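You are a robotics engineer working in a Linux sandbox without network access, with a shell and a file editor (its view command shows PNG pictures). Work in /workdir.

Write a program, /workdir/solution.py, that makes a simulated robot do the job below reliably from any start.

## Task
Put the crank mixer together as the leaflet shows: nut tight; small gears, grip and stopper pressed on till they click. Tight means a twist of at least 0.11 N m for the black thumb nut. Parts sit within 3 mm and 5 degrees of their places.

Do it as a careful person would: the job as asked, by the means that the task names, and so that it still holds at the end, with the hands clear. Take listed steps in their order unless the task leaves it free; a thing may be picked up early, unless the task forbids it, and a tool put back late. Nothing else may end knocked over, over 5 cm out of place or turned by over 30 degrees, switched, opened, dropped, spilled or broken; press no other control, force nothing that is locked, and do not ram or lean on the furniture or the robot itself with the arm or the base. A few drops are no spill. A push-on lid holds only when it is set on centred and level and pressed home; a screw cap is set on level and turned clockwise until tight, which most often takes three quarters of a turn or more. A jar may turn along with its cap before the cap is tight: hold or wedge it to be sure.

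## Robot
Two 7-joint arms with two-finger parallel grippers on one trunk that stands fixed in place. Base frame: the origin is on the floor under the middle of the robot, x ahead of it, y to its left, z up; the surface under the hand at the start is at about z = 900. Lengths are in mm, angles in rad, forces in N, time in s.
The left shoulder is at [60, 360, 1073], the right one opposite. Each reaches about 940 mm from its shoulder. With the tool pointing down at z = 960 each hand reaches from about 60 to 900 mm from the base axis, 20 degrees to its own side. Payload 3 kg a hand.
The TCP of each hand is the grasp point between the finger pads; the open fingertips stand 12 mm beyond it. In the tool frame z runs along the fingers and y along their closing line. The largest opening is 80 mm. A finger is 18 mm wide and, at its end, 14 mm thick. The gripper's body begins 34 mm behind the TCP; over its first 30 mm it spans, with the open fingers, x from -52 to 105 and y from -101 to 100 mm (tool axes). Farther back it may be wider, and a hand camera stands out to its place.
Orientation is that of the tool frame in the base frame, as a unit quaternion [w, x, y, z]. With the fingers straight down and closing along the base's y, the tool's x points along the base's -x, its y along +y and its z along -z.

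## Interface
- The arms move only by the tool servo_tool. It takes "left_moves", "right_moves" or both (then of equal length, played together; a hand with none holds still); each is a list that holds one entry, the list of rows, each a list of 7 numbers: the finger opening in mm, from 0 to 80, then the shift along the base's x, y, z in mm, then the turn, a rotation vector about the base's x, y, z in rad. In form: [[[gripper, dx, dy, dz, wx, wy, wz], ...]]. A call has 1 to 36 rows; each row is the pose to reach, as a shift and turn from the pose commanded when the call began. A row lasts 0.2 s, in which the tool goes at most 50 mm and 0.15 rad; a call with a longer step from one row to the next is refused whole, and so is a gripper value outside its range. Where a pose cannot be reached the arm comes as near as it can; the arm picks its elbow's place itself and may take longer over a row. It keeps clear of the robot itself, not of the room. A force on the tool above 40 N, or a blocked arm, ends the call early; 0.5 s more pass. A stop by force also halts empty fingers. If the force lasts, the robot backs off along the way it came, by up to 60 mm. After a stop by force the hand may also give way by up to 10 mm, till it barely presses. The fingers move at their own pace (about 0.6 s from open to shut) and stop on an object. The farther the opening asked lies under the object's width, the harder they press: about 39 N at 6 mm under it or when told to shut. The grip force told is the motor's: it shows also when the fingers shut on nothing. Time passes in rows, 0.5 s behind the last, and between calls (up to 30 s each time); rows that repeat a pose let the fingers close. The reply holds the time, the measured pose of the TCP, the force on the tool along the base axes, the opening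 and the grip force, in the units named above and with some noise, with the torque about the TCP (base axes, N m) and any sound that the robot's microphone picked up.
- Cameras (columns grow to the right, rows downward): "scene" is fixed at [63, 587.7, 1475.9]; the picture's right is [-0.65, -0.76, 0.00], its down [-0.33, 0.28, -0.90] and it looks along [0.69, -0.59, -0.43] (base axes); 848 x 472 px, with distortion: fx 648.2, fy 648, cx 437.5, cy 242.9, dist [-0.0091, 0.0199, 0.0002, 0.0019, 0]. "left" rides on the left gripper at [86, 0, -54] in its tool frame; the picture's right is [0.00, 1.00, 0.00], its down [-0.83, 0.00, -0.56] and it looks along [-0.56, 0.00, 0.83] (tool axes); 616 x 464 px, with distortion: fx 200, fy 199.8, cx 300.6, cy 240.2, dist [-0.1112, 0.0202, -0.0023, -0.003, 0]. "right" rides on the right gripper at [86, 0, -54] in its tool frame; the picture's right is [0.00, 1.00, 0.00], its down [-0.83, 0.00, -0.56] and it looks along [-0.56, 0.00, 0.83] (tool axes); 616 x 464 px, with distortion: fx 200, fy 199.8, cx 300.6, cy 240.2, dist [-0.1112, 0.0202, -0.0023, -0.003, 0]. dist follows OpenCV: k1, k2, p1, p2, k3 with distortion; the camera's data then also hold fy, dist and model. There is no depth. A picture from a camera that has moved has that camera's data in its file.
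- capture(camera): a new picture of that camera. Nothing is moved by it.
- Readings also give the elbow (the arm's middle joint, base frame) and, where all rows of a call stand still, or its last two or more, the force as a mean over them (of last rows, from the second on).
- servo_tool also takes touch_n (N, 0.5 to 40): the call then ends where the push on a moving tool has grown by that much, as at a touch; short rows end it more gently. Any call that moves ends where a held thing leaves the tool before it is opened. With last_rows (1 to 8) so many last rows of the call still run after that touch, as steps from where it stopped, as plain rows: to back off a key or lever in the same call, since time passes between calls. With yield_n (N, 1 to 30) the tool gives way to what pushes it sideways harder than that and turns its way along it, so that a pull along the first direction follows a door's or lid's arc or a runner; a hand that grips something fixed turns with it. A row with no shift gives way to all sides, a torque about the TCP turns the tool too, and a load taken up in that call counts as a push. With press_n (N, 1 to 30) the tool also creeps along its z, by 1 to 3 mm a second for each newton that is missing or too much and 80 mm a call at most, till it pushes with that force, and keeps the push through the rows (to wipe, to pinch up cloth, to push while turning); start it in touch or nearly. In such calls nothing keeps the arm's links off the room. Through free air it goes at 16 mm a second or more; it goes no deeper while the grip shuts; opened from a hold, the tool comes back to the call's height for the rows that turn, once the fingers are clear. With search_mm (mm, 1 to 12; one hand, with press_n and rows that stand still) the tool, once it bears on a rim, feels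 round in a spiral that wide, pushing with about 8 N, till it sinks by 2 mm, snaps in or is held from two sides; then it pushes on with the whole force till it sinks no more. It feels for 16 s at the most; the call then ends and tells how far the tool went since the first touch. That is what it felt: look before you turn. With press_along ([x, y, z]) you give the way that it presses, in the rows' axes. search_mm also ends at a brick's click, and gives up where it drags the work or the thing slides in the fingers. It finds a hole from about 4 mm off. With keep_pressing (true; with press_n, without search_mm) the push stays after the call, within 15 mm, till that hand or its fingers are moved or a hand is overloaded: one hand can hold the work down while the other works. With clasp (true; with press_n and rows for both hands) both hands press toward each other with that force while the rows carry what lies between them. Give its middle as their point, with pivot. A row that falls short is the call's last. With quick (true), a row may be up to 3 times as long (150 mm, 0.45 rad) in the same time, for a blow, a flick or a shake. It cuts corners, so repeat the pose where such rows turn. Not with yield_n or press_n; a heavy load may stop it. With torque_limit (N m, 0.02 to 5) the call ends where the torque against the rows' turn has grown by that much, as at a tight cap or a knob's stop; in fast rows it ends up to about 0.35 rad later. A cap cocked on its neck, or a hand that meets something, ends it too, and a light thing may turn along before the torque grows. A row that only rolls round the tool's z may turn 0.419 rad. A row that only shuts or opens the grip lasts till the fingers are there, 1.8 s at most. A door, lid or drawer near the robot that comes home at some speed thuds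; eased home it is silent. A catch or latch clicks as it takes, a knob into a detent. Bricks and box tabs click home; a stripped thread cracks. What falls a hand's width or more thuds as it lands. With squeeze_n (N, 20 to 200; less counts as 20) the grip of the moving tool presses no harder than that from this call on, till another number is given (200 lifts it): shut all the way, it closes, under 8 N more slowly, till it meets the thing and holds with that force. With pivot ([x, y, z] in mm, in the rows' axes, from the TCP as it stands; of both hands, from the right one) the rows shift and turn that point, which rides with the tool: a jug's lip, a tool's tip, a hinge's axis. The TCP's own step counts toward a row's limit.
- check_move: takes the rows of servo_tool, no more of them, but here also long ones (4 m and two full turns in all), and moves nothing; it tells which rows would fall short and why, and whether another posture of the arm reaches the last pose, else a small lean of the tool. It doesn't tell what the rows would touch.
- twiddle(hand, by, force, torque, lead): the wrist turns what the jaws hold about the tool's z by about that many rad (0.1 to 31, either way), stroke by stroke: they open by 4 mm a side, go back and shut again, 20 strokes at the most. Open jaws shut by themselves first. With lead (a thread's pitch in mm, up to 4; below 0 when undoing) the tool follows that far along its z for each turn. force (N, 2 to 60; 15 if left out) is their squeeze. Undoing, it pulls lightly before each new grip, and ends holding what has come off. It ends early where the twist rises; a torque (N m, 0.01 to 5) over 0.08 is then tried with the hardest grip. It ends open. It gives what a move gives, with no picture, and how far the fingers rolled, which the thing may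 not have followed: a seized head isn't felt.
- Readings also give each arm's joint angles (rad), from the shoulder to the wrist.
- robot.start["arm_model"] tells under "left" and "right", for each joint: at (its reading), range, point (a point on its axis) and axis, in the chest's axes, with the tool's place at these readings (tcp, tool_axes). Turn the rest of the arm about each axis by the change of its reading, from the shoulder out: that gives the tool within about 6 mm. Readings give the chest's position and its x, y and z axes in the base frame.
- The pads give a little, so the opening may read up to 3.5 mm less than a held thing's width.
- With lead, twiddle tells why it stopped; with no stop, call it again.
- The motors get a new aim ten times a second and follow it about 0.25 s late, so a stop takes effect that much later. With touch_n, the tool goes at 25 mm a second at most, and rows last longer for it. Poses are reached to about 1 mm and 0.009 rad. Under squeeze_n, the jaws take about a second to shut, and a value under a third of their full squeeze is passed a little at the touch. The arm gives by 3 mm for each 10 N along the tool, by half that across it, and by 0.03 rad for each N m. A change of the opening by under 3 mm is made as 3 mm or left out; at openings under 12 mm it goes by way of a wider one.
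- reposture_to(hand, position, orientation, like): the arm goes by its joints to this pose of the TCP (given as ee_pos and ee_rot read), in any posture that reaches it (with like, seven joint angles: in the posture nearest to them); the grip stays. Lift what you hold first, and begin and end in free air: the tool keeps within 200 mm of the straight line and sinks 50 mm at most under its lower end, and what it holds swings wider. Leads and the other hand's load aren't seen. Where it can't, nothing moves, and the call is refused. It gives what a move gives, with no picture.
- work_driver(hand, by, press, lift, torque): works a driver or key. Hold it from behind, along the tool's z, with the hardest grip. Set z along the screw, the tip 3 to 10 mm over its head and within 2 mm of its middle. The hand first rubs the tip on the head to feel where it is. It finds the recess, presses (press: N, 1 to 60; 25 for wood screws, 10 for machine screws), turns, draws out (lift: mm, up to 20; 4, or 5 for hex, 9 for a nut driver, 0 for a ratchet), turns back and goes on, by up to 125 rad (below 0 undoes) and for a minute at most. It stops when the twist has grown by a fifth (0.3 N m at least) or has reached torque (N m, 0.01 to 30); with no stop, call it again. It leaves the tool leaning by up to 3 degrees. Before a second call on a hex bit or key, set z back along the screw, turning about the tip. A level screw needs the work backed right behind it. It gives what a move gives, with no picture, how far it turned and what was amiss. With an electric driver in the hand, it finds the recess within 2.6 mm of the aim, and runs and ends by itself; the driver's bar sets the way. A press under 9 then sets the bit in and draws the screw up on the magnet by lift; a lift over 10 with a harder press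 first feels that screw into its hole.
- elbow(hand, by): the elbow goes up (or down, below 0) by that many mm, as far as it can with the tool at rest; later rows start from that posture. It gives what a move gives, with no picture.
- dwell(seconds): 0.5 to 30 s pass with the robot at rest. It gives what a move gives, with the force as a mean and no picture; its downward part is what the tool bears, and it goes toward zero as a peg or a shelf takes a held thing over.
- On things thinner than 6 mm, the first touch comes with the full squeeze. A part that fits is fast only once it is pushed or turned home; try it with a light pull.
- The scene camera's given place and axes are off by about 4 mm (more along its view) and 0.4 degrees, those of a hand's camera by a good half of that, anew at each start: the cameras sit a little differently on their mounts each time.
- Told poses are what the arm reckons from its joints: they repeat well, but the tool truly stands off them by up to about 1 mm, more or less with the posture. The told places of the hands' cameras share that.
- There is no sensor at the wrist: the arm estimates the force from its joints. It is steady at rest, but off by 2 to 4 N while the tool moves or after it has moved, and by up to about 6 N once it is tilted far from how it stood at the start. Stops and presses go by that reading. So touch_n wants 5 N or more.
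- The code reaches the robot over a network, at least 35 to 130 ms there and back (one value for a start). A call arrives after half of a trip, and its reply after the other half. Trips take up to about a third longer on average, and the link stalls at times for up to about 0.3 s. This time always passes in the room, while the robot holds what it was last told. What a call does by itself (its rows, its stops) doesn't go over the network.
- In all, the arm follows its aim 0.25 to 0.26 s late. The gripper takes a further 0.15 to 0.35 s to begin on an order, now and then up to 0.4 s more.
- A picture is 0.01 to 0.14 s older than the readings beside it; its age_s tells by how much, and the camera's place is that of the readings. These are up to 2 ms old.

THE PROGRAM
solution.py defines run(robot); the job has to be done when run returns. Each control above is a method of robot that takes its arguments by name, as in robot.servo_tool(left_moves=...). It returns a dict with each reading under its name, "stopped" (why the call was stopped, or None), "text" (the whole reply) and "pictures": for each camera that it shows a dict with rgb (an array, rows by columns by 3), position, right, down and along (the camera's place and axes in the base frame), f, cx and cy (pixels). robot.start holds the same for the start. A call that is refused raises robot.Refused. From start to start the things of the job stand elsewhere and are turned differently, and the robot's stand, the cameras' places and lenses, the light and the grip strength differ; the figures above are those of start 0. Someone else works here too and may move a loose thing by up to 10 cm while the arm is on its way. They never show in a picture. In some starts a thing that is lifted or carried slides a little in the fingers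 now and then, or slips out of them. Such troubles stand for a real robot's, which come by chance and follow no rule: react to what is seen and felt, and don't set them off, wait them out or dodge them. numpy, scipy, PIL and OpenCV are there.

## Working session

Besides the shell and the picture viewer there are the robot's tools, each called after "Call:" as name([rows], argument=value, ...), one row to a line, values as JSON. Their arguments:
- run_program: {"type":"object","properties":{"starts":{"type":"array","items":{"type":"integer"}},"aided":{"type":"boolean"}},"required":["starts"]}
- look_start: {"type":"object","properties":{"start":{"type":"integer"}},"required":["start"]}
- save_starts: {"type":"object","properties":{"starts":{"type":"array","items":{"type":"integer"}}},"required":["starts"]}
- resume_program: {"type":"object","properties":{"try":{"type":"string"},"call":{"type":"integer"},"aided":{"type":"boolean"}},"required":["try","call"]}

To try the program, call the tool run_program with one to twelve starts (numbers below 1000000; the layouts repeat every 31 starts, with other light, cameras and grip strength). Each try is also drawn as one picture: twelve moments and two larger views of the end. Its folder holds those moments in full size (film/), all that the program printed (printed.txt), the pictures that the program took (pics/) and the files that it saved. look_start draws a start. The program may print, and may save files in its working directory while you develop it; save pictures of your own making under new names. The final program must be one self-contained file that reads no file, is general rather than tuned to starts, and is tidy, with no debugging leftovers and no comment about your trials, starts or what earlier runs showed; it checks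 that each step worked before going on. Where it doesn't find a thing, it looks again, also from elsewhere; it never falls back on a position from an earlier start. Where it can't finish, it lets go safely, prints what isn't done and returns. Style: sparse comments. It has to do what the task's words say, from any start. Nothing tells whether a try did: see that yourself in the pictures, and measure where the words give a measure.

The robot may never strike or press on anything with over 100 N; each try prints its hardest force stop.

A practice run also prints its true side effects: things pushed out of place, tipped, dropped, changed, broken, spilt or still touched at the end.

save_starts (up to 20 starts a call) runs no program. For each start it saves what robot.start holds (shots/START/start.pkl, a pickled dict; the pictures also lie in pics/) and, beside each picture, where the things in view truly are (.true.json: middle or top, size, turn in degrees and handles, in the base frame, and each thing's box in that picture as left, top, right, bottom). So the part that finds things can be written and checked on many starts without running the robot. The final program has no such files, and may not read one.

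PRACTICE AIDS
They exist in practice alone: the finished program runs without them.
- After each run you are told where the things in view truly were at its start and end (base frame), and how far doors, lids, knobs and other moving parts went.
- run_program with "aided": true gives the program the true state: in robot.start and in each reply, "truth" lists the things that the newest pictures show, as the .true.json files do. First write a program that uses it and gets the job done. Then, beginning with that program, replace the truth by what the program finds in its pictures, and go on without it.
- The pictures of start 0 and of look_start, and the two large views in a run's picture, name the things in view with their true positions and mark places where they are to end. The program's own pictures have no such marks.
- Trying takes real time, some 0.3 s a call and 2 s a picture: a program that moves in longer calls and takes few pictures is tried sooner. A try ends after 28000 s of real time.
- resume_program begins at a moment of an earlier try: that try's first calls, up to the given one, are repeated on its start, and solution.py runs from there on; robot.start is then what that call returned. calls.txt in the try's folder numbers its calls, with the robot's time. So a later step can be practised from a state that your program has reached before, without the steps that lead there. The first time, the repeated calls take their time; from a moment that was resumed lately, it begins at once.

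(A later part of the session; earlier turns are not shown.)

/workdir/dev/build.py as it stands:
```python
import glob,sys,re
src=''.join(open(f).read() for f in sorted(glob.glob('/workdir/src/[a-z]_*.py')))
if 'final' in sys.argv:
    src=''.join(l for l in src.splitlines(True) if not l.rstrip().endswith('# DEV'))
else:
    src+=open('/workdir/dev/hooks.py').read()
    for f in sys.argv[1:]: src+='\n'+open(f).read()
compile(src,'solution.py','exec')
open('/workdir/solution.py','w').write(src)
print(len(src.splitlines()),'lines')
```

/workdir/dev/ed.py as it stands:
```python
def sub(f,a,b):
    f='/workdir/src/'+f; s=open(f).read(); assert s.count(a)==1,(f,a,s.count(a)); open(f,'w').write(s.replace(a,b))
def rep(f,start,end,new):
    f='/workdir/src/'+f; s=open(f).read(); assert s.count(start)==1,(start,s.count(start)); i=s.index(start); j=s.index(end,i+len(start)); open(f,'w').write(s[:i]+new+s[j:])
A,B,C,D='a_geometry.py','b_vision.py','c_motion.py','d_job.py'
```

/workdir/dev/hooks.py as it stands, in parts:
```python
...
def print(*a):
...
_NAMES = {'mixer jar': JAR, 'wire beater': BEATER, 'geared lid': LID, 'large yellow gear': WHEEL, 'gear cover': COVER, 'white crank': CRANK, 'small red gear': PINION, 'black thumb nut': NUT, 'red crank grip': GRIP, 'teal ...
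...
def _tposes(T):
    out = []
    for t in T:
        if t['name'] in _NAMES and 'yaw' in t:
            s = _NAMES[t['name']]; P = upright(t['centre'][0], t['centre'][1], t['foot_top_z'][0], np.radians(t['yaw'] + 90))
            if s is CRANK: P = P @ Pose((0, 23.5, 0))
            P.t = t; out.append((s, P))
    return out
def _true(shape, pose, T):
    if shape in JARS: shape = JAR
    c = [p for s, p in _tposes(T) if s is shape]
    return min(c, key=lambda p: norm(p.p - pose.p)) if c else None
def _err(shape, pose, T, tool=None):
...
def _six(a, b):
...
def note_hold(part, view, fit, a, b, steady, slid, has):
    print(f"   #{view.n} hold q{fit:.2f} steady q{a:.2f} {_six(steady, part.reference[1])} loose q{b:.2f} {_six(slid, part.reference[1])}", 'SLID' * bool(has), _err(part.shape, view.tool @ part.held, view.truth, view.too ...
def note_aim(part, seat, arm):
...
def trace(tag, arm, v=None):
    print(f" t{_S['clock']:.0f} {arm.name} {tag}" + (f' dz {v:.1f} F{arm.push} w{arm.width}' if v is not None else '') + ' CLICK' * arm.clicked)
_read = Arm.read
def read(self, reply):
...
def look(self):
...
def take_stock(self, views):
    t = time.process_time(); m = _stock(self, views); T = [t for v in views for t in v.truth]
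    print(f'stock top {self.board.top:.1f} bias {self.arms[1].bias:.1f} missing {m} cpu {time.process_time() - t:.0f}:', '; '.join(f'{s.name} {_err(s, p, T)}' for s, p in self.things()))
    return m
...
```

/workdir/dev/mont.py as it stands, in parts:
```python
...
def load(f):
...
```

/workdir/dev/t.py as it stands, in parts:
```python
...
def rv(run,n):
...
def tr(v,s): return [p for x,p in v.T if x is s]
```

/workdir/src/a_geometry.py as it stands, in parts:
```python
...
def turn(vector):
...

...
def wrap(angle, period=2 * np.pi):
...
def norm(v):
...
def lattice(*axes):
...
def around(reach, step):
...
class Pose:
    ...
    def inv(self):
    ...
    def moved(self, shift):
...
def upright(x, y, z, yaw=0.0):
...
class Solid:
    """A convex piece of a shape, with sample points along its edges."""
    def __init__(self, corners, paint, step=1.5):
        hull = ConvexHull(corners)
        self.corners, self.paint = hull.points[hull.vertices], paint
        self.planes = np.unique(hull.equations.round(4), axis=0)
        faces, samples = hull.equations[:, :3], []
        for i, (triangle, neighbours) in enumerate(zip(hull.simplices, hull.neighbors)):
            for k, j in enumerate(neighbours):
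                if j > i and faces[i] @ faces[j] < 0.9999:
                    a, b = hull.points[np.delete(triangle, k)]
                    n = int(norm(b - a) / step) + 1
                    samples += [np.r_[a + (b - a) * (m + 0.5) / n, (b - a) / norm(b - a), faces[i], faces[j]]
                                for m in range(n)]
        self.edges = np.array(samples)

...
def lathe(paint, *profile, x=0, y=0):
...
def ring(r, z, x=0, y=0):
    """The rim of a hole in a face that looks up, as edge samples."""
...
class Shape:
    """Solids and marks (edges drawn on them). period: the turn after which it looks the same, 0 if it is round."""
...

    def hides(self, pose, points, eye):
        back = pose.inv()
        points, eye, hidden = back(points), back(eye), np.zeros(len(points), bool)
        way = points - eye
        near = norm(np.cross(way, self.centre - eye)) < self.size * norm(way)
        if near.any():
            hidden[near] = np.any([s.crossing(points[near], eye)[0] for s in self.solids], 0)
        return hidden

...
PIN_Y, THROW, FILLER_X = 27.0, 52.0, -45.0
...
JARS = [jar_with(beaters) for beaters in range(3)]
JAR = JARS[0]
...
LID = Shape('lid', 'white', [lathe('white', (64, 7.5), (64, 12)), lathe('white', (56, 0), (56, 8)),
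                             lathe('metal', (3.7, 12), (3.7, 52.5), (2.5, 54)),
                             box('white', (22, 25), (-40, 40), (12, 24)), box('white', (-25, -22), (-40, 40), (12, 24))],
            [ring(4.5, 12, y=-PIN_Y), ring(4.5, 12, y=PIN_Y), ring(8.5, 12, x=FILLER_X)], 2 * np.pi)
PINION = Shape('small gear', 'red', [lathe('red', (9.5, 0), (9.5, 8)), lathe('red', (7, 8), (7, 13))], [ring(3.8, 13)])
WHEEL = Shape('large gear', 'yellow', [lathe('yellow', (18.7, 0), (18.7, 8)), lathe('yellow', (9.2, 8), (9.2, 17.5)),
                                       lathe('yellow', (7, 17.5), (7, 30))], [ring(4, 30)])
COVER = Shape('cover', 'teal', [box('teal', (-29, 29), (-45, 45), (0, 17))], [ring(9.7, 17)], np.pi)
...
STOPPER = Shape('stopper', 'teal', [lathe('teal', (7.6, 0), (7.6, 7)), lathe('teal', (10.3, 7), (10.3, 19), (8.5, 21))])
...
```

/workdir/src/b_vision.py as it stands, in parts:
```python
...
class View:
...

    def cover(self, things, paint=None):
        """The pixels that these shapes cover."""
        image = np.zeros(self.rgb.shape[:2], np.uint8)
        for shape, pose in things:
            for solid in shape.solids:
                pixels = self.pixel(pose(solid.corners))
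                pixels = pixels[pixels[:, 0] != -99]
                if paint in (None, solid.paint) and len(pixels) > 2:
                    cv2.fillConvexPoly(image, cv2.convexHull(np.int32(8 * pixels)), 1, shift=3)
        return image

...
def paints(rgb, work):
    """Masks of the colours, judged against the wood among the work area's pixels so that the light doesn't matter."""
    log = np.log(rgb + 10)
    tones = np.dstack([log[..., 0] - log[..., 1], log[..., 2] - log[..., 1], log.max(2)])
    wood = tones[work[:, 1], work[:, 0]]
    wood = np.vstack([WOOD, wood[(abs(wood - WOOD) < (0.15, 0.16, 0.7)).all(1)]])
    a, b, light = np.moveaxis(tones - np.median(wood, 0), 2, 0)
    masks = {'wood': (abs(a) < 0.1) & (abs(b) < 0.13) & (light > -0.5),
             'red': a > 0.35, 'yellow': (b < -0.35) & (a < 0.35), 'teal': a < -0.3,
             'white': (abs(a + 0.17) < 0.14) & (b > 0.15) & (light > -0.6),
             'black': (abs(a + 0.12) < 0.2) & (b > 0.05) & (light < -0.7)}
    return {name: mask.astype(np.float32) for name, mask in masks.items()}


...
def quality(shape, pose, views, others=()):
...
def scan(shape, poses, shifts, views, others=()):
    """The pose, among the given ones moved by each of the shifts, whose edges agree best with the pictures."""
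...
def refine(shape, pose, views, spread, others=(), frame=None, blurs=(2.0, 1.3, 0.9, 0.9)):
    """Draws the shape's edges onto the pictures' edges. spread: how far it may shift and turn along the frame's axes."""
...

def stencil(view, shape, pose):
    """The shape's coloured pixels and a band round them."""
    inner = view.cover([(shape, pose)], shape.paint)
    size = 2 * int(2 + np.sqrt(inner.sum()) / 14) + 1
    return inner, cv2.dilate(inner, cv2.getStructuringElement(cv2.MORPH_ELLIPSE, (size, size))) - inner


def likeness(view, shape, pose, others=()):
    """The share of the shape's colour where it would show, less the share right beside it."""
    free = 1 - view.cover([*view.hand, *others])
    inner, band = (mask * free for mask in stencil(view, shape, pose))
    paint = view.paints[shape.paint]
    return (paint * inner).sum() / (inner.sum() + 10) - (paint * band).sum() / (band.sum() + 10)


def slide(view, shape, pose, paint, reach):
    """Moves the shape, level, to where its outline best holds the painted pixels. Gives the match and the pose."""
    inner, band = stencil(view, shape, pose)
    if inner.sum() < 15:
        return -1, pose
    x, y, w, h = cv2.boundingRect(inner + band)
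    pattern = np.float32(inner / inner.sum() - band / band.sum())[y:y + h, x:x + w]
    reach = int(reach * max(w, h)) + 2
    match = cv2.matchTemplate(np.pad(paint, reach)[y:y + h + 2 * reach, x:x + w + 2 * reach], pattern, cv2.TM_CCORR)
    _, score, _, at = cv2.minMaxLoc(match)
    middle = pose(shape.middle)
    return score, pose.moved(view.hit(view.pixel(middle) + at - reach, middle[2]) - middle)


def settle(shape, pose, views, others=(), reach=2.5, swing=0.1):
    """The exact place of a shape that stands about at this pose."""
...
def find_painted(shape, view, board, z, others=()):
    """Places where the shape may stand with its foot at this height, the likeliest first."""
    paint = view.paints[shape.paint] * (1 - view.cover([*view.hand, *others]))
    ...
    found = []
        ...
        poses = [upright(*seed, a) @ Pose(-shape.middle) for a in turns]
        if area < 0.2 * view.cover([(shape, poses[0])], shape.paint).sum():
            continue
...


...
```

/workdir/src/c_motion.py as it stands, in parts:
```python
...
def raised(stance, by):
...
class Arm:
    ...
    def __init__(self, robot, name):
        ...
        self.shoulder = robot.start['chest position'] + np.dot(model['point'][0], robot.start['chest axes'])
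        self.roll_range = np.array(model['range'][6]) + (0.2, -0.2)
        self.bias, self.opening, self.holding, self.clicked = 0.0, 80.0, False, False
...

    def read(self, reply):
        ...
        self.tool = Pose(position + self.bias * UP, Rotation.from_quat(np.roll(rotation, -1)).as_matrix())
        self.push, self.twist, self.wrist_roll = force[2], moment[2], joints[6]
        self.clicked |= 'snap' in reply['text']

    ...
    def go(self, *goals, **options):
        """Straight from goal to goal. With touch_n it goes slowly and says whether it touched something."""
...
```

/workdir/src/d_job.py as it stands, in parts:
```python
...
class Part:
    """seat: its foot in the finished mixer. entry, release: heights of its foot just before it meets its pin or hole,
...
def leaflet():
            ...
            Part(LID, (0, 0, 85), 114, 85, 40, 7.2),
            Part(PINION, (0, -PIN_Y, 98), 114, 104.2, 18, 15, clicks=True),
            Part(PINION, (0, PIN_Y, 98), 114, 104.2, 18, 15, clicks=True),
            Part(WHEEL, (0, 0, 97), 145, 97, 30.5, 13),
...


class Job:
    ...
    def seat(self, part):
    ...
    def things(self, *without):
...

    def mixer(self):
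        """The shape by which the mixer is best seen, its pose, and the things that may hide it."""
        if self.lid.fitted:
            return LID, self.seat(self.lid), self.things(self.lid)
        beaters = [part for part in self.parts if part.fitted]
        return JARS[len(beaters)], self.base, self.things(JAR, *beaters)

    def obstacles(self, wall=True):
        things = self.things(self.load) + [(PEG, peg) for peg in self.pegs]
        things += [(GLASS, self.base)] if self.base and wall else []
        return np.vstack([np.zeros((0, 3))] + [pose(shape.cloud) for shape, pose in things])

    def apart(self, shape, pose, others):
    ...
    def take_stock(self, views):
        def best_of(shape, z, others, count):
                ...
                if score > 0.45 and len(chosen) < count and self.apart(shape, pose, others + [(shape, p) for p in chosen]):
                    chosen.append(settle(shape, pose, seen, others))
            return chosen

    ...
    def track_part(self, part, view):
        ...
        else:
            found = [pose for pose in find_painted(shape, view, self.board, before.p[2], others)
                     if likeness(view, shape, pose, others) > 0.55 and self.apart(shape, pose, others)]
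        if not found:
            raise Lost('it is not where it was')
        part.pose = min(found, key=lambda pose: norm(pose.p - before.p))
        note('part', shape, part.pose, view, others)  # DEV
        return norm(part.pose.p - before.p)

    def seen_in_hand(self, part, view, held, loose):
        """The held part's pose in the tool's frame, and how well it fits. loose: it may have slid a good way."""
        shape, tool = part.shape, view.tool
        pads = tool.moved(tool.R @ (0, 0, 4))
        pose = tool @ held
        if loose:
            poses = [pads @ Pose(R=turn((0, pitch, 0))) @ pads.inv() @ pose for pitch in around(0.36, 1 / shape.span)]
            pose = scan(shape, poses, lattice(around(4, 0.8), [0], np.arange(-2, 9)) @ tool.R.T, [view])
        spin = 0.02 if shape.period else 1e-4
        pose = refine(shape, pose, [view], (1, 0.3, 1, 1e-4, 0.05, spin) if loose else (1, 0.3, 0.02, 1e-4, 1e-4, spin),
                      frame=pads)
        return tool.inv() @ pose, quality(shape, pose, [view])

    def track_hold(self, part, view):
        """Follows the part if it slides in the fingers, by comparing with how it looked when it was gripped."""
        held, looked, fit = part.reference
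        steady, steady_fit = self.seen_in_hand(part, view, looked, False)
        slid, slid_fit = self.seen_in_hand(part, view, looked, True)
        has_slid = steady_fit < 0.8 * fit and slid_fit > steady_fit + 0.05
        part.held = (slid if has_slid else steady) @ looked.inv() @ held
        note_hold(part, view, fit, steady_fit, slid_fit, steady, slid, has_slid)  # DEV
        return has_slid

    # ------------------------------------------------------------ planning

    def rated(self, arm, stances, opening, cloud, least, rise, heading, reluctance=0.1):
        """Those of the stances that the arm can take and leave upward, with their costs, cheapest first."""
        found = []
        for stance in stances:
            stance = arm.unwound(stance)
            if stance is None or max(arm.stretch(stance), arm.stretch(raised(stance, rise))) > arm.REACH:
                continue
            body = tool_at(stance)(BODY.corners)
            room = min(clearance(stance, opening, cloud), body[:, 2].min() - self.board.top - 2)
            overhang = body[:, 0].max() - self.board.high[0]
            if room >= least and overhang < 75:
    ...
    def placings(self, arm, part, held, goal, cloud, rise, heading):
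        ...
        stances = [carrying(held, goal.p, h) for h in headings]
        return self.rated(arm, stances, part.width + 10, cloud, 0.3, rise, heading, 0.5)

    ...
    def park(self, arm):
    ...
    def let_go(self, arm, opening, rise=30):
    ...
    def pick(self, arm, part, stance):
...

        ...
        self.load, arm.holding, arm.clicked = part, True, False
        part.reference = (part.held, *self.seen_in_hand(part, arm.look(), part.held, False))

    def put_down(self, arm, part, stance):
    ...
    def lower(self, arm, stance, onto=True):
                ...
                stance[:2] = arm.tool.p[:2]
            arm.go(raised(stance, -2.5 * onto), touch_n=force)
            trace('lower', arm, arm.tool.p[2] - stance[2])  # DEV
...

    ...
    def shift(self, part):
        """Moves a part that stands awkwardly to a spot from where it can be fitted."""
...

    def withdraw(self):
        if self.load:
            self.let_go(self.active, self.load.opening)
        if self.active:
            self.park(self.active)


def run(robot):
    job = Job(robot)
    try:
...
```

View /workdir/pics/m.png

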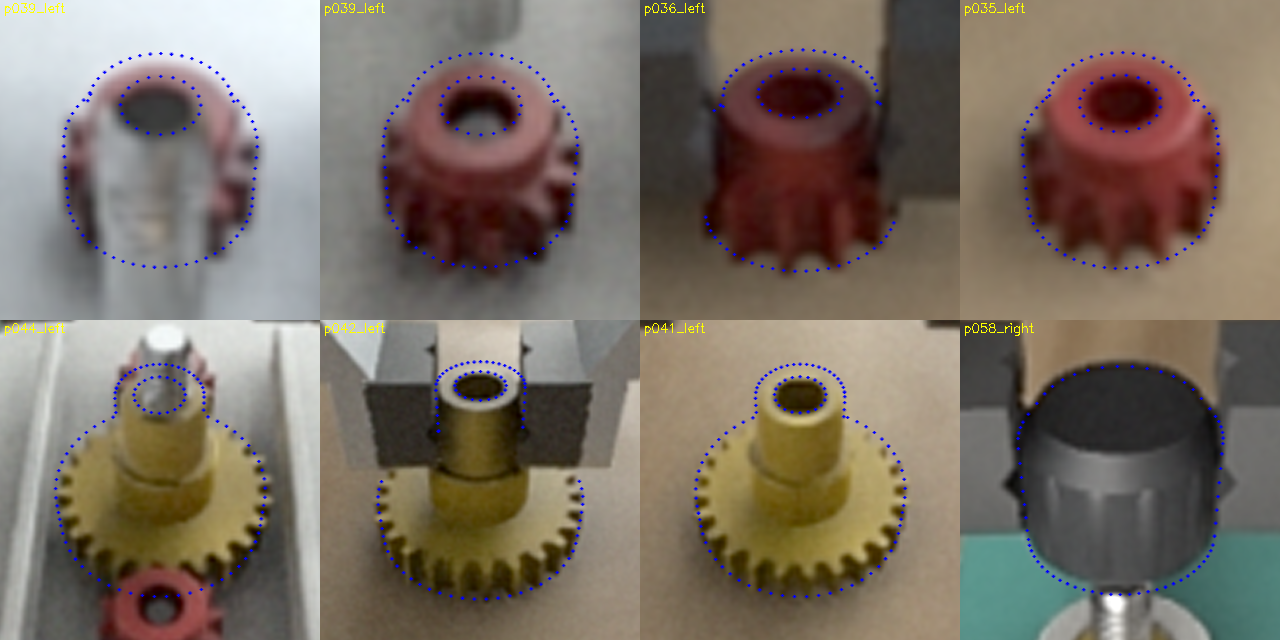

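```bash
cd /workdir && python3 - <<'E'
exec(open('dev/ed.py').read())
sub(A,"lathe('red', (7, 8), (7, 13))], [ring(3.8, 13)])","lathe('red', (7, 8), (7, 12.2), (6.2, 13))],\n               [ring(3.6, 13)])")
sub(A,"lathe('yellow', (7, 17.5), (7, 30))], [ring(4, 30)])","lathe('yellow', (7, 17.5), (7, 29.3), (6.3, 30))], [ring(3.9, 30)])")
sub(A,'''    def hides(self''','''    def joined(self, pieces):
        """This shape with others set on it, each at a shift."""
        solids = [Solid(solid.corners + shift, solid.paint) for shape, shift in pieces for solid in shape.solids]
        marks = [shape.marks + np.r_[shift, 0, 0, 0] for shape, shift in pieces]
        return Shape(self.name, self.paint, self.solids + solids, [self.marks, *marks], self.period)

    def hides(self''')
sub(A,'''        self.corners, self.paint = hull.points[hull.vertices], paint
''','''        self.corners, self.paint, self.step = hull.points[hull.vertices], paint, step
''')
sub(A,"Solid(solid.corners + shift, solid.paint)","Solid(solid.corners + shift, solid.paint, solid.step)")
sub(B,"""'red': a > 0.35, 'yellow': (b < -0.35) & (a < 0.35), 'teal': a < -0.3,""","""'red': (hue > 0.2) & (a > 0.05), 'yellow': (hue < -0.12) & (a > -0.28) & (b < 0.12), 'teal': a < -0.3,""")
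sub(B,"""    masks = {'wood'""","""    hue = b + 1.5 * a  # glare doesn't change it for wood
    masks = {'wood'""")
rep(B,"def stencil(","def likeness",'''def stencil(view, shape, pose):
    """The shape's coloured pixels and a band round the whole shape."""
    whole = view.cover([(shape, pose)])
    inner = whole * (1 - view.cover([(shape, pose)], shape.paint))
    size = 2 * int(2 + np.sqrt(inner.sum()) / 14) + 1
    return inner, cv2.dilate(inner, cv2.getStructuringElement(cv2.MORPH_ELLIPSE, (size, size))) * (1 - whole)


''')
sub(B,'''    def cover(self, things, paint=None):
        """The pixels that these shapes cover."""''','''    def cover(self, things, but=None):
        """The pixels that these shapes cover, but for their solids of one paint."""''')
sub(B,"if paint in (None, solid.paint) and len(pixels) > 2:","if solid.paint != but and len(pixels) > 2:")
sub(B,"area < 0.2 * view.cover([(shape, poses[0])], shape.paint).sum()","area < 0.15 * stencil(view, shape, poses[0])[0].sum()")
sub(B,'''def slide(view''','''def evidence(view, shape, pose, others=()):
    return likeness(view, shape, pose, others) + quality(shape, pose, [view], others)


def slide(view''')
sub(C,"self.roll_range = np.array(model['range'][6]) + (0.2, -0.2)","self.roll_range = np.sort(self.side * np.array(model['range'][6])) + (0.25, -0.25)")
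sub(C,"moment[2], joints[6]","moment[2], self.side * joints[6]")
rep(D,"    def mixer(self):","    def obstacles",'''    def mixer(self):
        """The shape by which the mixer is best seen, its pose, and the things that may hide it."""
        fitted = [part for part in self.parts if part.fitted]
        if not self.lid.fitted:
            return JARS[len(fitted)], self.base, self.things(JAR, *fitted)
        fixed = [part for part in fitted if part.done and part.shape in (PINION, WHEEL, COVER, STOPPER)]
        shape = LID.joined([(part.shape, part.seat.p - self.lid.seat.p) for part in fixed])
        return shape, self.seat(self.lid), self.things(self.lid, *fixed)

''')
sub(D,"chosen.append(settle(shape, pose, seen, others))","chosen.append(settle(shape, pose, seen, others, swing=shape.period / 2 if shape.disc else 0.1))")
sub(D,'''            found = [pose for pose in find_painted(shape, view, self.board, before.p[2], others)
                     if likeness(view, shape, pose, others) > 0.55 and self.apart(shape, pose, others)]
''','''            found = [settle(shape, before, [view], others, reach=4)]
            if evidence(view, shape, found[0], others) < 1:
                found += find_painted(shape, view, self.board, before.p[2], others)
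            found = [pose for pose in found if evidence(view, shape, pose, others) > 0.7 and self.apart(shape, pose, others)]
''')
sub(D,'''        part.pose = min(found, key=lambda pose: norm(pose.p - before.p))
''','''        part.pose = max(found, key=lambda pose: quality(shape, pose, [view], others))
''')
sub(D,"cloud, 0.3, rise, heading, 0.5)","cloud, 0.3, rise, heading, 1.5)")
rep(D,"    def seen_in_hand","    # ------------------------------------------------------------ planning",'''    def seen_in_hand(self, part, view, held, loose):
        """The held part's pose in the tool's frame, and how well it fits. loose: it may have slid a good way."""
        shape, tool = part.shape, view.tool
        pads = tool.moved(tool.R @ (0, 0, 4))
        pose = tool @ held
        if loose:
            spins = around(0.12, 0.04) if shape.period else [0]
            poses = [pads @ Pose(R=turn((0, pitch, spin))) @ pads.inv() @ pose
                     for pitch in around(0.36, 1.5 / shape.span) for spin in spins]
            pose = scan(shape, poses, lattice(around(3, 1), [0], np.arange(-6, 9)) @ tool.R.T, [view])
        spin = 0.02 if shape.period else 1e-4
        pose = refine(shape, pose, [view], (1, 0.3, 1, 1e-4, 0.05, spin) if loose else (1, 0.3, 0.02, 1e-4, 1e-4, spin),
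                      frame=pads)
        return tool.inv() @ pose, quality(shape, pose, [view])

    def note_hold(self, part, view):
        """Keeps how the part looks in the fingers. If it didn't stand level, the picture alone tells how it is held."""
        looked, fit = self.seen_in_hand(part, view, part.held, False)
        if fit < 0.22 or fit < 0.4 and part.shape.span > 30:
            askew, askew_fit = self.seen_in_hand(part, view, part.held, True)
            if askew_fit > fit + 0.12:
                part.held, looked, fit = askew, askew, askew_fit
        part.reference = (part.held, looked, fit)

    def track_hold(self, part, view):
        """Follows the part if it slides in the fingers, by comparing with how it looked when it was gripped."""
        held, looked, fit = part.reference
        steady, steady_fit = self.seen_in_hand(part, view, looked, False)
        slid, slid_fit = self.seen_in_hand(part, view, looked, True) if steady_fit < 0.72 * fit else (steady, 0)
        has_slid = slid_fit > steady_fit + 0.08
        part.held = (slid if has_slid else steady) @ looked.inv() @ held
        note_hold(part, view, fit, steady_fit, slid_fit, steady, slid, has_slid)  # DEV
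        return has_slid

''')
sub(D,"        part.reference = (part.held, *self.seen_in_hand(part, arm.look(), part.held, False))\n","        self.keep_hold(part, arm.look())\n")
sub(D,"def note_hold(self","def keep_hold(self")
sub(D,"arm.go(raised(stance, -2.5 * onto), touch_n=force)","arm.go(raised(stance, -8 * onto), touch_n=force)")
sub(D,"Part(PINION, (0, -PIN_Y, 98)","Part(PINION, (0, -PIN_Y, 97.5)")
sub(D,"Part(PINION, (0, PIN_Y, 98)","Part(PINION, (0, PIN_Y, 97.5)")
E
python3 - <<'E'
f='/workdir/dev/hooks.py'; s=open(f).read()
s=s.replace("    if shape in JARS: shape = JAR\n","    shape = next((s for s in _NAMES.values() if s.name == shape.name), shape)\n")
s=s.replace("f\"   #{view.n} hold q{fit:.2f} steady q{a:.2f} {_six(steady, part.reference[1])} loose q{b:.2f} {_six(slid, part.reference[1])}\"","f\"   #{view.n} hold q{fit:.2f} steady q{a:.2f}\" + (f' loose q{b:.2f} {_six(slid, part.reference[1])}' if b else '')")
s=s.replace("P @ Pose((0, 23.5, 0))","P @ Pose((0, 24.5, 0))")
s=s.replace("""    print(f'stock top {self.board.top:.1f} bias {self.arms[1].bias:.1f} missing {m} cpu {time.process_time() - t:.0f}:', '; '.join(f'{s.name} {_err(s, p, T)}' for s, p in self.things()))""",
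"""    bad = [(s, p) for s, p in self.things() if _true(s, p, T) and (norm(_true(s, p, T).p - p.p) > 2.2 or _true(s, p, T).t['tilt'] > 2 or s.period and abs(wrap(_true(s, p, T).yaw - p.yaw, s.period)) > 0.05)]
    print(f'stock top {self.board.top:.1f} bias {self.arms[1].bias:.1f} missing {m} cpu {time.process_time() - t:.0f}:', '; '.join(f'{s.name} {_err(s, p, T)}' for s, p in bad))
    odd = {(t['name'], tuple(t['centre']), t['tilt']) for t in T if t['name'] in _NAMES and (t.get('tilt', 0) > 4 or t['foot_top_z'][0] < 960)}
    if odd: print(' odd', odd)""")
s=s.replace("' CLICK' * arm.clicked","''")
open(f,'w').write(s)
E
cat > /tmp/a.py <<'E'
exec(open('dev/t.py').read())
for run,ns in (('016_start4',(32,35,36,37,38,56,57)),('016_start6',(33,37,38,39,43,44,48,49,53,54,58)),('016_start2',(39,49,50,51))):
  for n in ns:
    v=rv(run,n); T=tr(v,LID)[0]
    fx=[(s,p) for s,p in v.T if s in (PINION,WHEEL,COVER) and norm((p.p-T.p)[:2])<30 and p.p[2]<T.p[2]+14]
    t0=time.time(); S=LID.joined([(s,np.r_[(p.p-T.p)[:2].round(),12.5 if s is PINION else 12]) for s,p in fx]); t1=time.time()
    oth=[(s,p) for s,p in v.T if p is not T and not any(p is q for _,q in fx)]
    out=[]
    for Sh,o in ((LID,oth+fx),(S,oth)):
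        p=settle(Sh,upright(*(T.p+(1,1,0)),T.yaw+.05),[v],o,swing=0.15); e=p.p-T.p
        out.append(f'| {e[:2].round(1)} {np.degrees(wrap(p.yaw-T.yaw,np.pi)):.1f} q{quality(Sh,p,[v],o):.2f} L{likeness(v,Sh,p,o):.2f}')
    print(run[-1],n,len(fx),*out,f'{t1-t0:.1f}s {time.time()-t1:.1f}s')
E
python3 /tmp/a.py
```

```text
4 32 1 | [1.  0.1] 0.4 q0.55 L0.87 | [0.9 0. ] 0.0 q0.54 L0.87 0.0s 0.2s
4 35 1 | [ 0.7 -5.5] -3.8 q0.48 L0.81 | [ 0.6 -3.8] -1.0 q0.46 L0.89 0.0s 0.2s
4 36 1 | [ 0.5 -1.3] -0.2 q0.56 L0.96 | [ 0.6 -1.3] 0.1 q0.56 L0.96 0.0s 0.2s
4 37 1 | [-0.4  0.8] 0.1 q0.53 L0.72 | [-0.3  1.1] 0.6 q0.52 L0.72 0.0s 0.2s
4 38 1 | [-1.  -0.3] 0.8 q0.63 L0.99 | [-0.9 -0.2] 1.0 q0.61 L0.98 0.0s 0.2s
4 56 2 | [ 0.7 -1.2] -1.7 q0.63 L0.69 | [ 0.5 -0.4] 0.2 q0.54 L0.72 0.0s 0.2s
4 57 2 | [ 1.3 -4. ] -2.9 q0.44 L0.54 | [ 1.4 -2.8] -0.8 q0.39 L0.54 0.0s 0.2s
6 33 1 | [0.1 0.2] -0.1 q0.62 L0.93 | [0.1 0.2] 0.2 q0.59 L0.93 0.0s 0.2s
6 37 1 | [ 0.1 -0.5] -1.4 q0.59 L0.85 | [ 0.1 -0.5] -1.4 q0.59 L0.85 0.0s 0.2s
6 38 1 | [ 0.1 -0.3] -0.7 q0.54 L0.88 | [ 0.1 -0.2] -0.1 q0.48 L0.88 0.0s 0.2s
6 39 2 | [-0.   0.1] -0.6 q0.62 L0.80 | [-0.2  0.5] 0.4 q0.55 L0.80 0.0s 0.2s
6 43 2 | [0.1 0. ] -0.2 q0.63 L0.94 | [0.1 0.2] 0.6 q0.57 L0.94 0.0s 0.3s
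6 44 3 | [ 0.1 -0.4] -0.1 q0.61 L0.88 | [ 0.  -0.1] 0.9 q0.46 L0.88 0.0s 0.3s
6 48 3 | [-0.3  0.1] 6.2 q0.75 L0.98 | [-0.2  0.2] 1.2 q0.62 L0.98 0.0s 0.3s
6 49 4 | [0.2 0.7] 1.1 q0.70 L0.94 | [0.2 0.7] 0.7 q0.66 L0.94 0.0s 0.3s
6 53 4 | [0.  0.2] 1.2 q0.74 L0.94 | [0.1 0.2] 0.8 q0.71 L0.94 0.0s 0.3s
6 54 4 | [0.4 0.3] 1.1 q0.69 L0.94 | [0.4 0.4] 0.8 q0.66 L0.95 0.0s 0.3s
6 58 4 | [-0.   0.6] 1.3 q0.70 L0.94 | [-0.1  0.7] 0.9 q0.66 L0.95 0.0s 0.3s
2 39 1 | [0.4 0.2] 0.4 q0.62 L0.94 | [0.4 0.3] 0.3 q0.60 L0.94 0.0s 0.2s
2 49 1 | [ 0.5 -0.2] 0.0 q0.60 L0.94 | [ 0.6 -0.2] 0.3 q0.58 L0.94 0.0s 0.2s
2 50 1 | [ 0.1 -0.2] 0.1 q0.60 L0.82 | [ 0.1 -0.1] 0.4 q0.59 L0.82 0.0s 0.2s
2 51 2 | [-0.1 -0.7] -2.7 q0.65 L0.65 | [-0.1  0.2] -0.9 q0.58 L0.69 0.0s 0.2s
```

```bash
cd /workdir && python3 - <<'E'
exec(open('dev/ed.py').read())
sub(D,'''    def withdraw(self):
        if self.load:
            self.let_go(self.active, self.load.opening)
        if self.active:
            self.park(self.active)
''','''    def withdraw(self):
        try:
            if self.load:
                self.let_go(self.active, self.load.opening)
            if self.active:
                self.park(self.active)
        except (Trouble, self.robot.Refused) as trouble:
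            print(f'The hand is not clear: {trouble}')
''')
E
python3 dev/build.py
```

```text
1485 lines
```

Call:
run_program(starts=[7,9,10,11], aided=true)

```text
start 7: the program ran to its end; ended at 602 s after 349 calls; force stops 0; side effects: none; picture: runs/017_start7/film.png
truly, at the start (base frame, mm): mixer jar middle [660.0, -60.0, 1010.0], turned -90.0 degrees; wire beater middle [785.0, 65.0, 1013.0], turned -90.0 degrees; wire beater middle [700.0, 65.0, 1013.0], turned -90.0 degrees; geared lid middle [730.0, 215.0, 991.0], turned -90.0 degrees; large yellow gear middle [590.0, 100.0, 979.0], turned -90.0 degrees; gear cover middle [755.0, -220.0, 973.0], turned -90.0 degrees; white crank middle [615.0, -219.0, 976.0], turned -90.0 degrees; small red gear middle [590.0, 255.0, 970.0], turned -90.0 degrees; small red gear middle [590.0, 190.0, 970.0], turned -90.0 degrees; black thumb nut middle [615.0, -330.0, 972.0], turned -90.0 degrees; red crank grip middle [755.0, -330.0, 980.0], turned -90.0 degrees; teal stopper middle [685.0, -395.0, 974.0], turned -90.0 degrees; pastry board middle [685.0, -60.0, 942.0], turned -90.0 degrees; kitchen scale tare button middle [664.0, 365.0, 919.0], slid to -0.0 (shut 0.0, open 2.0)
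truly, at the end (base frame, mm): mixer jar middle [584.0, -128.0, 1010.0], turned -151.0 degrees; wire beater middle [607.0, -115.0, 1023.0], turned 116.0 degrees; wire beater middle [560.0, -141.0, 1023.0], turned -152.0 degrees; geared lid middle [583.0, -129.0, 1076.0], turned -151.0 degrees; gear cover middle [582.0, -128.0, 1070.0], turned -151.0 degrees; white crank middle [561.0, -119.0, 1091.0], turned 159.0 degrees; black thumb nut middle [583.0, -129.0, 1100.0], turned -152.0 degrees; red crank grip middle [534.0, -109.0, 1103.0], turned -90.0 degrees; teal stopper middle [685.0, -395.0, 974.0], turned -90.0 degrees; kitchen scale tare button middle [664.0, 365.0, 919.0], slid to -0.0 (shut 0.0, open 2.0); silicone spatula middle [590.0, 620.0, 906.0], turned -90.0 degrees; kitchen scale middle [750.0, 420.0, 909.0], turned -90.0 degrees; pastry board middle [685.0, -60.0, 942.0], turned -90.0 degrees
truly, parts that move: kitchen scale tare button slides from 0 (shut) to 2 (open) mm: -0 at the start, -0 to -0 on the way, -0 at the end; dial turns from 0 (shut) to 355 (open) degrees: 0 at the start, 0 to 0 on the way, 0 at the end
nut: the mixer is not where it was
stopper: no hand can bring it to its seat
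stopper: no hand can bring it to its seat
stopper: no hand can bring it to its seat
Stopped: dev: too many troubles. Not fitted: stopper

start 9: the program ran to its end; ended at 440 s after 269 calls; force stops 0; side effects: none; picture: runs/017_start9/film.png
truly, at the start (base frame, mm): mixer jar middle [660.0, 40.0, 1010.0], turned -90.0 degrees; wire beater middle [785.0, 165.0, 1013.0], turned -90.0 degrees; wire beater middle [700.0, 165.0, 1013.0], turned -90.0 degrees; geared lid middle [730.0, 315.0, 991.0], turned -90.0 degrees; large yellow gear middle [590.0, 200.0, 979.0], turned -90.0 degrees; gear cover middle [755.0, -120.0, 973.0], turned -90.0 degrees; white crank middle [615.0, -119.0, 976.0], turned -90.0 degrees; small red gear middle [590.0, 355.0, 970.0], turned -90.0 degrees; small red gear middle [590.0, 290.0, 970.0], turned -90.0 degrees; black thumb nut middle [615.0, -230.0, 972.0], turned -90.0 degrees; red crank grip middle [755.0, -230.0, 980.0], turned -90.0 degrees; teal stopper middle [685.0, -295.0, 974.0], turned -90.0 degrees; pastry board middle [685.0, 40.0, 942.0], turned -90.0 degrees
truly, at the end (base frame, mm): mixer jar middle [660.0, 40.0, 1010.0], turned -90.0 degrees; wire beater middle [661.0, 67.0, 1023.0], turned -91.0 degrees; wire beater middle [659.0, 13.0, 1023.0], turned -91.0 degrees; geared lid middle [660.0, 40.0, 1076.0], turned -95.0 degrees; large yellow gear middle [660.0, 39.0, 1076.0], turned -95.0 degrees; gear cover middle [660.0, 39.0, 1070.0], turned -95.0 degrees; white crank middle [658.0, 15.0, 1091.0], turned -94.0 degrees; small red gear middle [662.0, 67.0, 1068.0], turned -92.0 degrees; small red gear middle [658.0, 13.0, 1068.0], turned -90.0 degrees; black thumb nut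 middle [660.0, 40.0, 1100.0], turned -95.0 degrees; red crank grip middle [656.0, -13.0, 1103.0], turned -89.0 degrees; teal stopper middle [615.0, 44.0, 1065.0], turned -90.0 degrees; pastry board middle [685.0, 40.0, 942.0], turned -90.0 degrees; kitchen scale middle [750.0, 520.0, 909.0], turned -90.0 degrees
truly, parts that move: kitchen scale tare button slides from 0 (shut) to 2 (open) mm: -0 at the start, -0 to -0 on the way, -0 at the end; dial turns from 0 (shut) to 355 (open) degrees: 0 at the start, 0 to 0 on the way, 0 at the end
Stopped: the stopper is out of reach. Not fitted: none

start 10: the program ran to its end; ended at 448 s after 282 calls; force stops 0; side effects: none; picture: runs/017_start10/film.png
truly, at the start (base frame, mm): mixer jar middle [660.0, -10.0, 1010.0], turned -90.0 degrees; wire beater middle [785.0, 115.0, 1013.0], turned -90.0 degrees; wire beater middle [700.0, 115.0, 1013.0], turned -90.0 degrees; geared lid middle [730.0, 265.0, 991.0], turned -90.0 degrees; large yellow gear middle [590.0, 150.0, 979.0], turned -90.0 degrees; gear cover middle [755.0, -170.0, 973.0], turned -90.0 degrees; white crank middle [615.0, -169.0, 976.0], turned -90.0 degrees; small red gear middle [590.0, 305.0, 970.0], turned -90.0 degrees; small red gear middle [590.0, 240.0, 970.0], turned -90.0 degrees; black thumb nut middle [615.0, -280.0, 972.0], turned -90.0 degrees; red crank grip middle [755.0, -280.0, 980.0], turned -90.0 degrees; teal stopper middle [685.0, -345.0, 974.0], turned -90.0 degrees; pastry board middle [685.0, -10.0, 942.0], turned -90.0 degrees
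truly, at the end (base frame, mm): mixer jar middle [660.0, -10.0, 1010.0], turned -90.0 degrees; wire beater middle [660.0, 16.0, 1023.0], turned 179.0 degrees; wire beater middle [660.0, -38.0, 1023.0], turned -91.0 degrees; geared lid middle [660.0, -12.0, 1076.0], turned -91.0 degrees; large yellow gear middle [660.0, -12.0, 1076.0], turned -91.0 degrees; gear cover middle [660.0, -12.0, 1070.0], turned -91.0 degrees; white crank middle [659.0, -37.0, 1091.0], turned -92.0 degrees; small red gear middle [660.0, 16.0, 1068.0], turned -89.0 degrees; small red gear middle [660.0, -38.0, 1068.0], turned -90.0 degrees; black thumb nut middle [660.0, -12.0, 1100.0], turned -91.0 degrees; red crank grip middle [658.0, -65.0, 1103.0], turned -90.0 degrees; teal stopper middle [615.0, -11.0, 1065.0], turned -87.0 degrees; kitchen scale tare button middle [664.0, 415.0, 919.0], slid to -0.0 (shut 0.0, open 2.0); kitchen scale middle [750.0, 470.0, 909.0], turned -90.0 degrees; silicone spatula middle [590.0, 670.0, 906.0], turned -90.0 degrees
truly, parts that move: kitchen scale tare button slides from 0 (shut) to 2 (open) mm: -0 at the start, -0 to -0 on the way, -0 at the end; dial turns from 0 (shut) to 355 (open) degrees: 0 at the start, 0 to 0 on the way, 0 at the end
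The mixer is assembled.

start 11: the program ran to its end; ended at 550 s after 313 calls; force stops 0; side effects: none; picture: runs/017_start11/film.png
truly, at the start (base frame, mm): mixer jar middle [660.0, -60.0, 1010.0], turned -90.0 degrees; wire beater middle [785.0, 65.0, 1013.0], turned -90.0 degrees; wire beater middle [700.0, 65.0, 1013.0], turned -90.0 degrees; geared lid middle [730.0, 215.0, 991.0], turned -90.0 degrees; large yellow gear middle [590.0, 100.0, 979.0], turned -90.0 degrees; gear cover middle [755.0, -220.0, 973.0], turned -90.0 degrees; white crank middle [615.0, -219.0, 976.0], turned -90.0 degrees; small red gear middle [590.0, 255.0, 970.0], turned -90.0 degrees; small red gear middle [590.0, 190.0, 970.0], turned -90.0 degrees; black thumb nut middle [615.0, -330.0, 972.0], turned -90.0 degrees; red crank grip middle [755.0, -330.0, 980.0], turned -90.0 degrees; teal stopper middle [685.0, -395.0, 974.0], turned -90.0 degrees
truly, at the end (base frame, mm): mixer jar middle [660.0, -60.0, 1010.0], turned -90.0 degrees; wire beater middle [661.0, -33.0, 1023.0], turned 179.0 degrees; wire beater middle [659.0, -87.0, 1023.0], turned -95.0 degrees; geared lid middle [660.0, -60.0, 1076.0], turned -95.0 degrees; gear cover middle [661.0, -61.0, 1070.0], turned -95.0 degrees; white crank middle [659.0, -85.0, 1091.0], turned -93.0 degrees; black thumb nut middle [660.0, -60.0, 1100.0], turned -96.0 degrees; red crank grip middle [657.0, -113.0, 1103.0], turned -82.0 degrees; teal stopper middle [615.0, -57.0, 1065.0], turned -93.0 degrees; kitchen scale tare button middle [664.0, 365.0, 919.0], slid to -0.0 (shut 0.0, open 2.0); silicone spatula middle [590.0, 620.0, 906.0], turned -90.0 degrees; kitchen scale middle [750.0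, 420.0, 909.0], turned -90.0 degrees; pastry board middle [685.0, -60.0, 942.0], turned -90.0 degrees
truly, parts that move: kitchen scale tare button slides from 0 (shut) to 2 (open) mm: -0 at the start, -0 to -0 on the way, -0 at the end; dial turns from 0 (shut) to 355 (open) degrees: 0 at the start, 0 to 0 on the way, 0 at the end
grip: it slipped out of the fingers
stopper: it slipped out of the fingers
Stopped: the stopper is out of reach. Not fitted: none
```

```bash
cd /workdir; sed -n '/plan nut/,$p' runs/017_start7/log.txt | cut -c1-190 | head -75
```

```text
 t254 right plan nut [ 614.82 -329.67  980.1     1.57    0.  ]
   #48 check jar L0.76 q0.52 err [-2.   0.7  0.1] yaw 0.7
   #48 part nut L0.78 q0.68 err [-0.3  0.2  0.1]
   #49 part nut L0.83 q0.73 err [-0.5 -0.   0.1]
   #51 hold q0.61 steady q0.52  err [-1.  -0.1 -0.2]
   #51 track lid L0.94 q0.64 err [ 0.2 -0.4  0.1] yaw 0.8
   aim off [ 0.3 -0.5] stance [ 660.49  -61.6  1125.1     1.57   -0.  ]
 t271 right lower dz -0.0 F1.2 w21.1
 t274 right stroke 33.8 dz -0.6 F3.0 w21.1
 t284 right stroke 28.5 dz -1.2 F4.2 w21.1
 t294 right stroke 23.3 dz -3.9 F3.4 w21.1
 t306 right stroke 18.1 dz -4.0 F3.8 w21.1
 t316 right stroke 12.9 dz -4.9 F5.8 w21.1
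 t327 right stroke 7.7 dz -6.1 F2.9 w21.1
 t338 right stroke 2.4 dz -7.1 F4.2 w21.1
 t346 right stroke 0.0 dz -7.1 F4.0 w21.1
 t361 right tighten [0.01, 0.11, 0.05, -0.04] dz -9.9 F18.7 w20.8
 t368 right tighten [0.12, 0.14, 0.02, 0.15] dz -12.5 F18.8 w20.8
 t375 right tighten [0.15, 0.17, 0.11, 0.09] dz -12.5 F17.5 w20.8
 t382 right tighten [0.24, 0.18, 0.07, 0.25] dz -12.3 F17.8 w21.0
 t389 right tighten [0.27, 0.1, 0.1, 0.06] dz -12.5 F18.3 w20.8
 t396 right tighten [0.22, 0.12, 0.1, 0.07] dz -12.7 F18.4 w21.0
 t403 right tighten [0.2, 0.0, 0.2, 0.07] dz -12.4 F18.2 w20.8
 t418 right tighten [0.17, 0.23, 0.12, -0.01] dz -11.7 F18.2 w21.3
 t425 right tighten [0.13, 0.16, 0.17, 0.18] dz -12.8 F18.9 w21.3
 t432 right tighten [0.2, 0.18, 0.23, 0.09] dz -13.1 F19.1 w21.3
 t439 right tighten [-0.07, -0.02, 0.21, 0.03] dz -12.8 F17.7 w19.6
   t440.8 ! stopped in row 5 (right hand): the held thing left the tool; the commanded pose is now the measured one
 t445 right tighten [-0.15, -0.06, 0.02, -0.13] dz -25.1 F17.7 w0.0
 t452 right tighten [0.12, 0.14, 0.16, 0.1] dz -25.0 F17.6 w0.0
 t459 right tighten [0.11, 0.15, 0.16, 0.11] dz -25.1 F18.4 w0.0
 t466 right tighten [0.22, 0.14, 0.07, 0.0] dz -25.3 F18.3 w0.0
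 t473 right tighten [0.09, 0.04, 0.08, 0.03] dz -25.4 F17.5 w0.0
 t488 right tighten [0.0, -0.09, -0.03, 0.05] dz -72.4 F17.7 w0.0
 t495 right tighten [0.23, 0.29, 0.18, 0.27] dz -72.6 F18.4 w0.0
   #52 track lid L-0.07 q0.13 err [-30.9 -60.5   0.1] yaw 48.9
   #52 track again lid L0.10 q0.15 err [  95.  -103.6    0.1] yaw 126.2
nut: the mixer is not where it was
stock top 964.1 bias -0.5 missing [] cpu 20: crank err [-1.  -0.2  1.1] yaw 48.7 tilt 2
   #57 track lid L0.91 q0.60 err [-0.9  0.8  0.1] yaw -0.3
   #57 fitted nut L0.00 q0.65 err [-0.7  0.7 -0.4]
 t523 right plan grip [ 754.21 -330.09  993.1     0.      0.  ]
   #58 part grip L0.86 q0.60 err [-1.3 -0.4  0.1]
   #59 part grip L0.85 q0.66 err [-1.1 -0.   0.1]
   #61 hold q0.55 steady q0.50  err [-1.7 -0.3 -0. ]
   #61 track lid L0.96 q0.45 err [-1.4 -0.2  0.1] yaw -1.0
   #61 crank crank L0.00 q0.39 err [-1.1  0.6  1.1] yaw -0.2 tilt 2
   aim off [-0.1  0.6] stance [ 533.44 -109.78 1138.35   -0.     -0.  ]
 t561 right lower dz 0.6 F2.0 w20.7
 t567 right top dz 2.1 F2.6 w0.0
   t568.9 ! heard: snap
 t569 right press 20 dz 0.1 F20.6 w0.0
   #62 track lid L0.94 q0.54 err [-1.2  0.5  0.1] yaw -0.1
   #62 crank crank L0.00 q0.32 err [ 1.7 -1.3  1.1] yaw -2.6 tilt 2
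   #62 fitted grip L0.00 q0.59 err [ 0.4  0.5 -0.9] tilt 2
stopper: no hand can bring it to its seat
stopper: no hand can bring it to its seat
stopper: no hand can bring it to its seat
Stopped: dev: too many troubles. Not fitted: stopper
```

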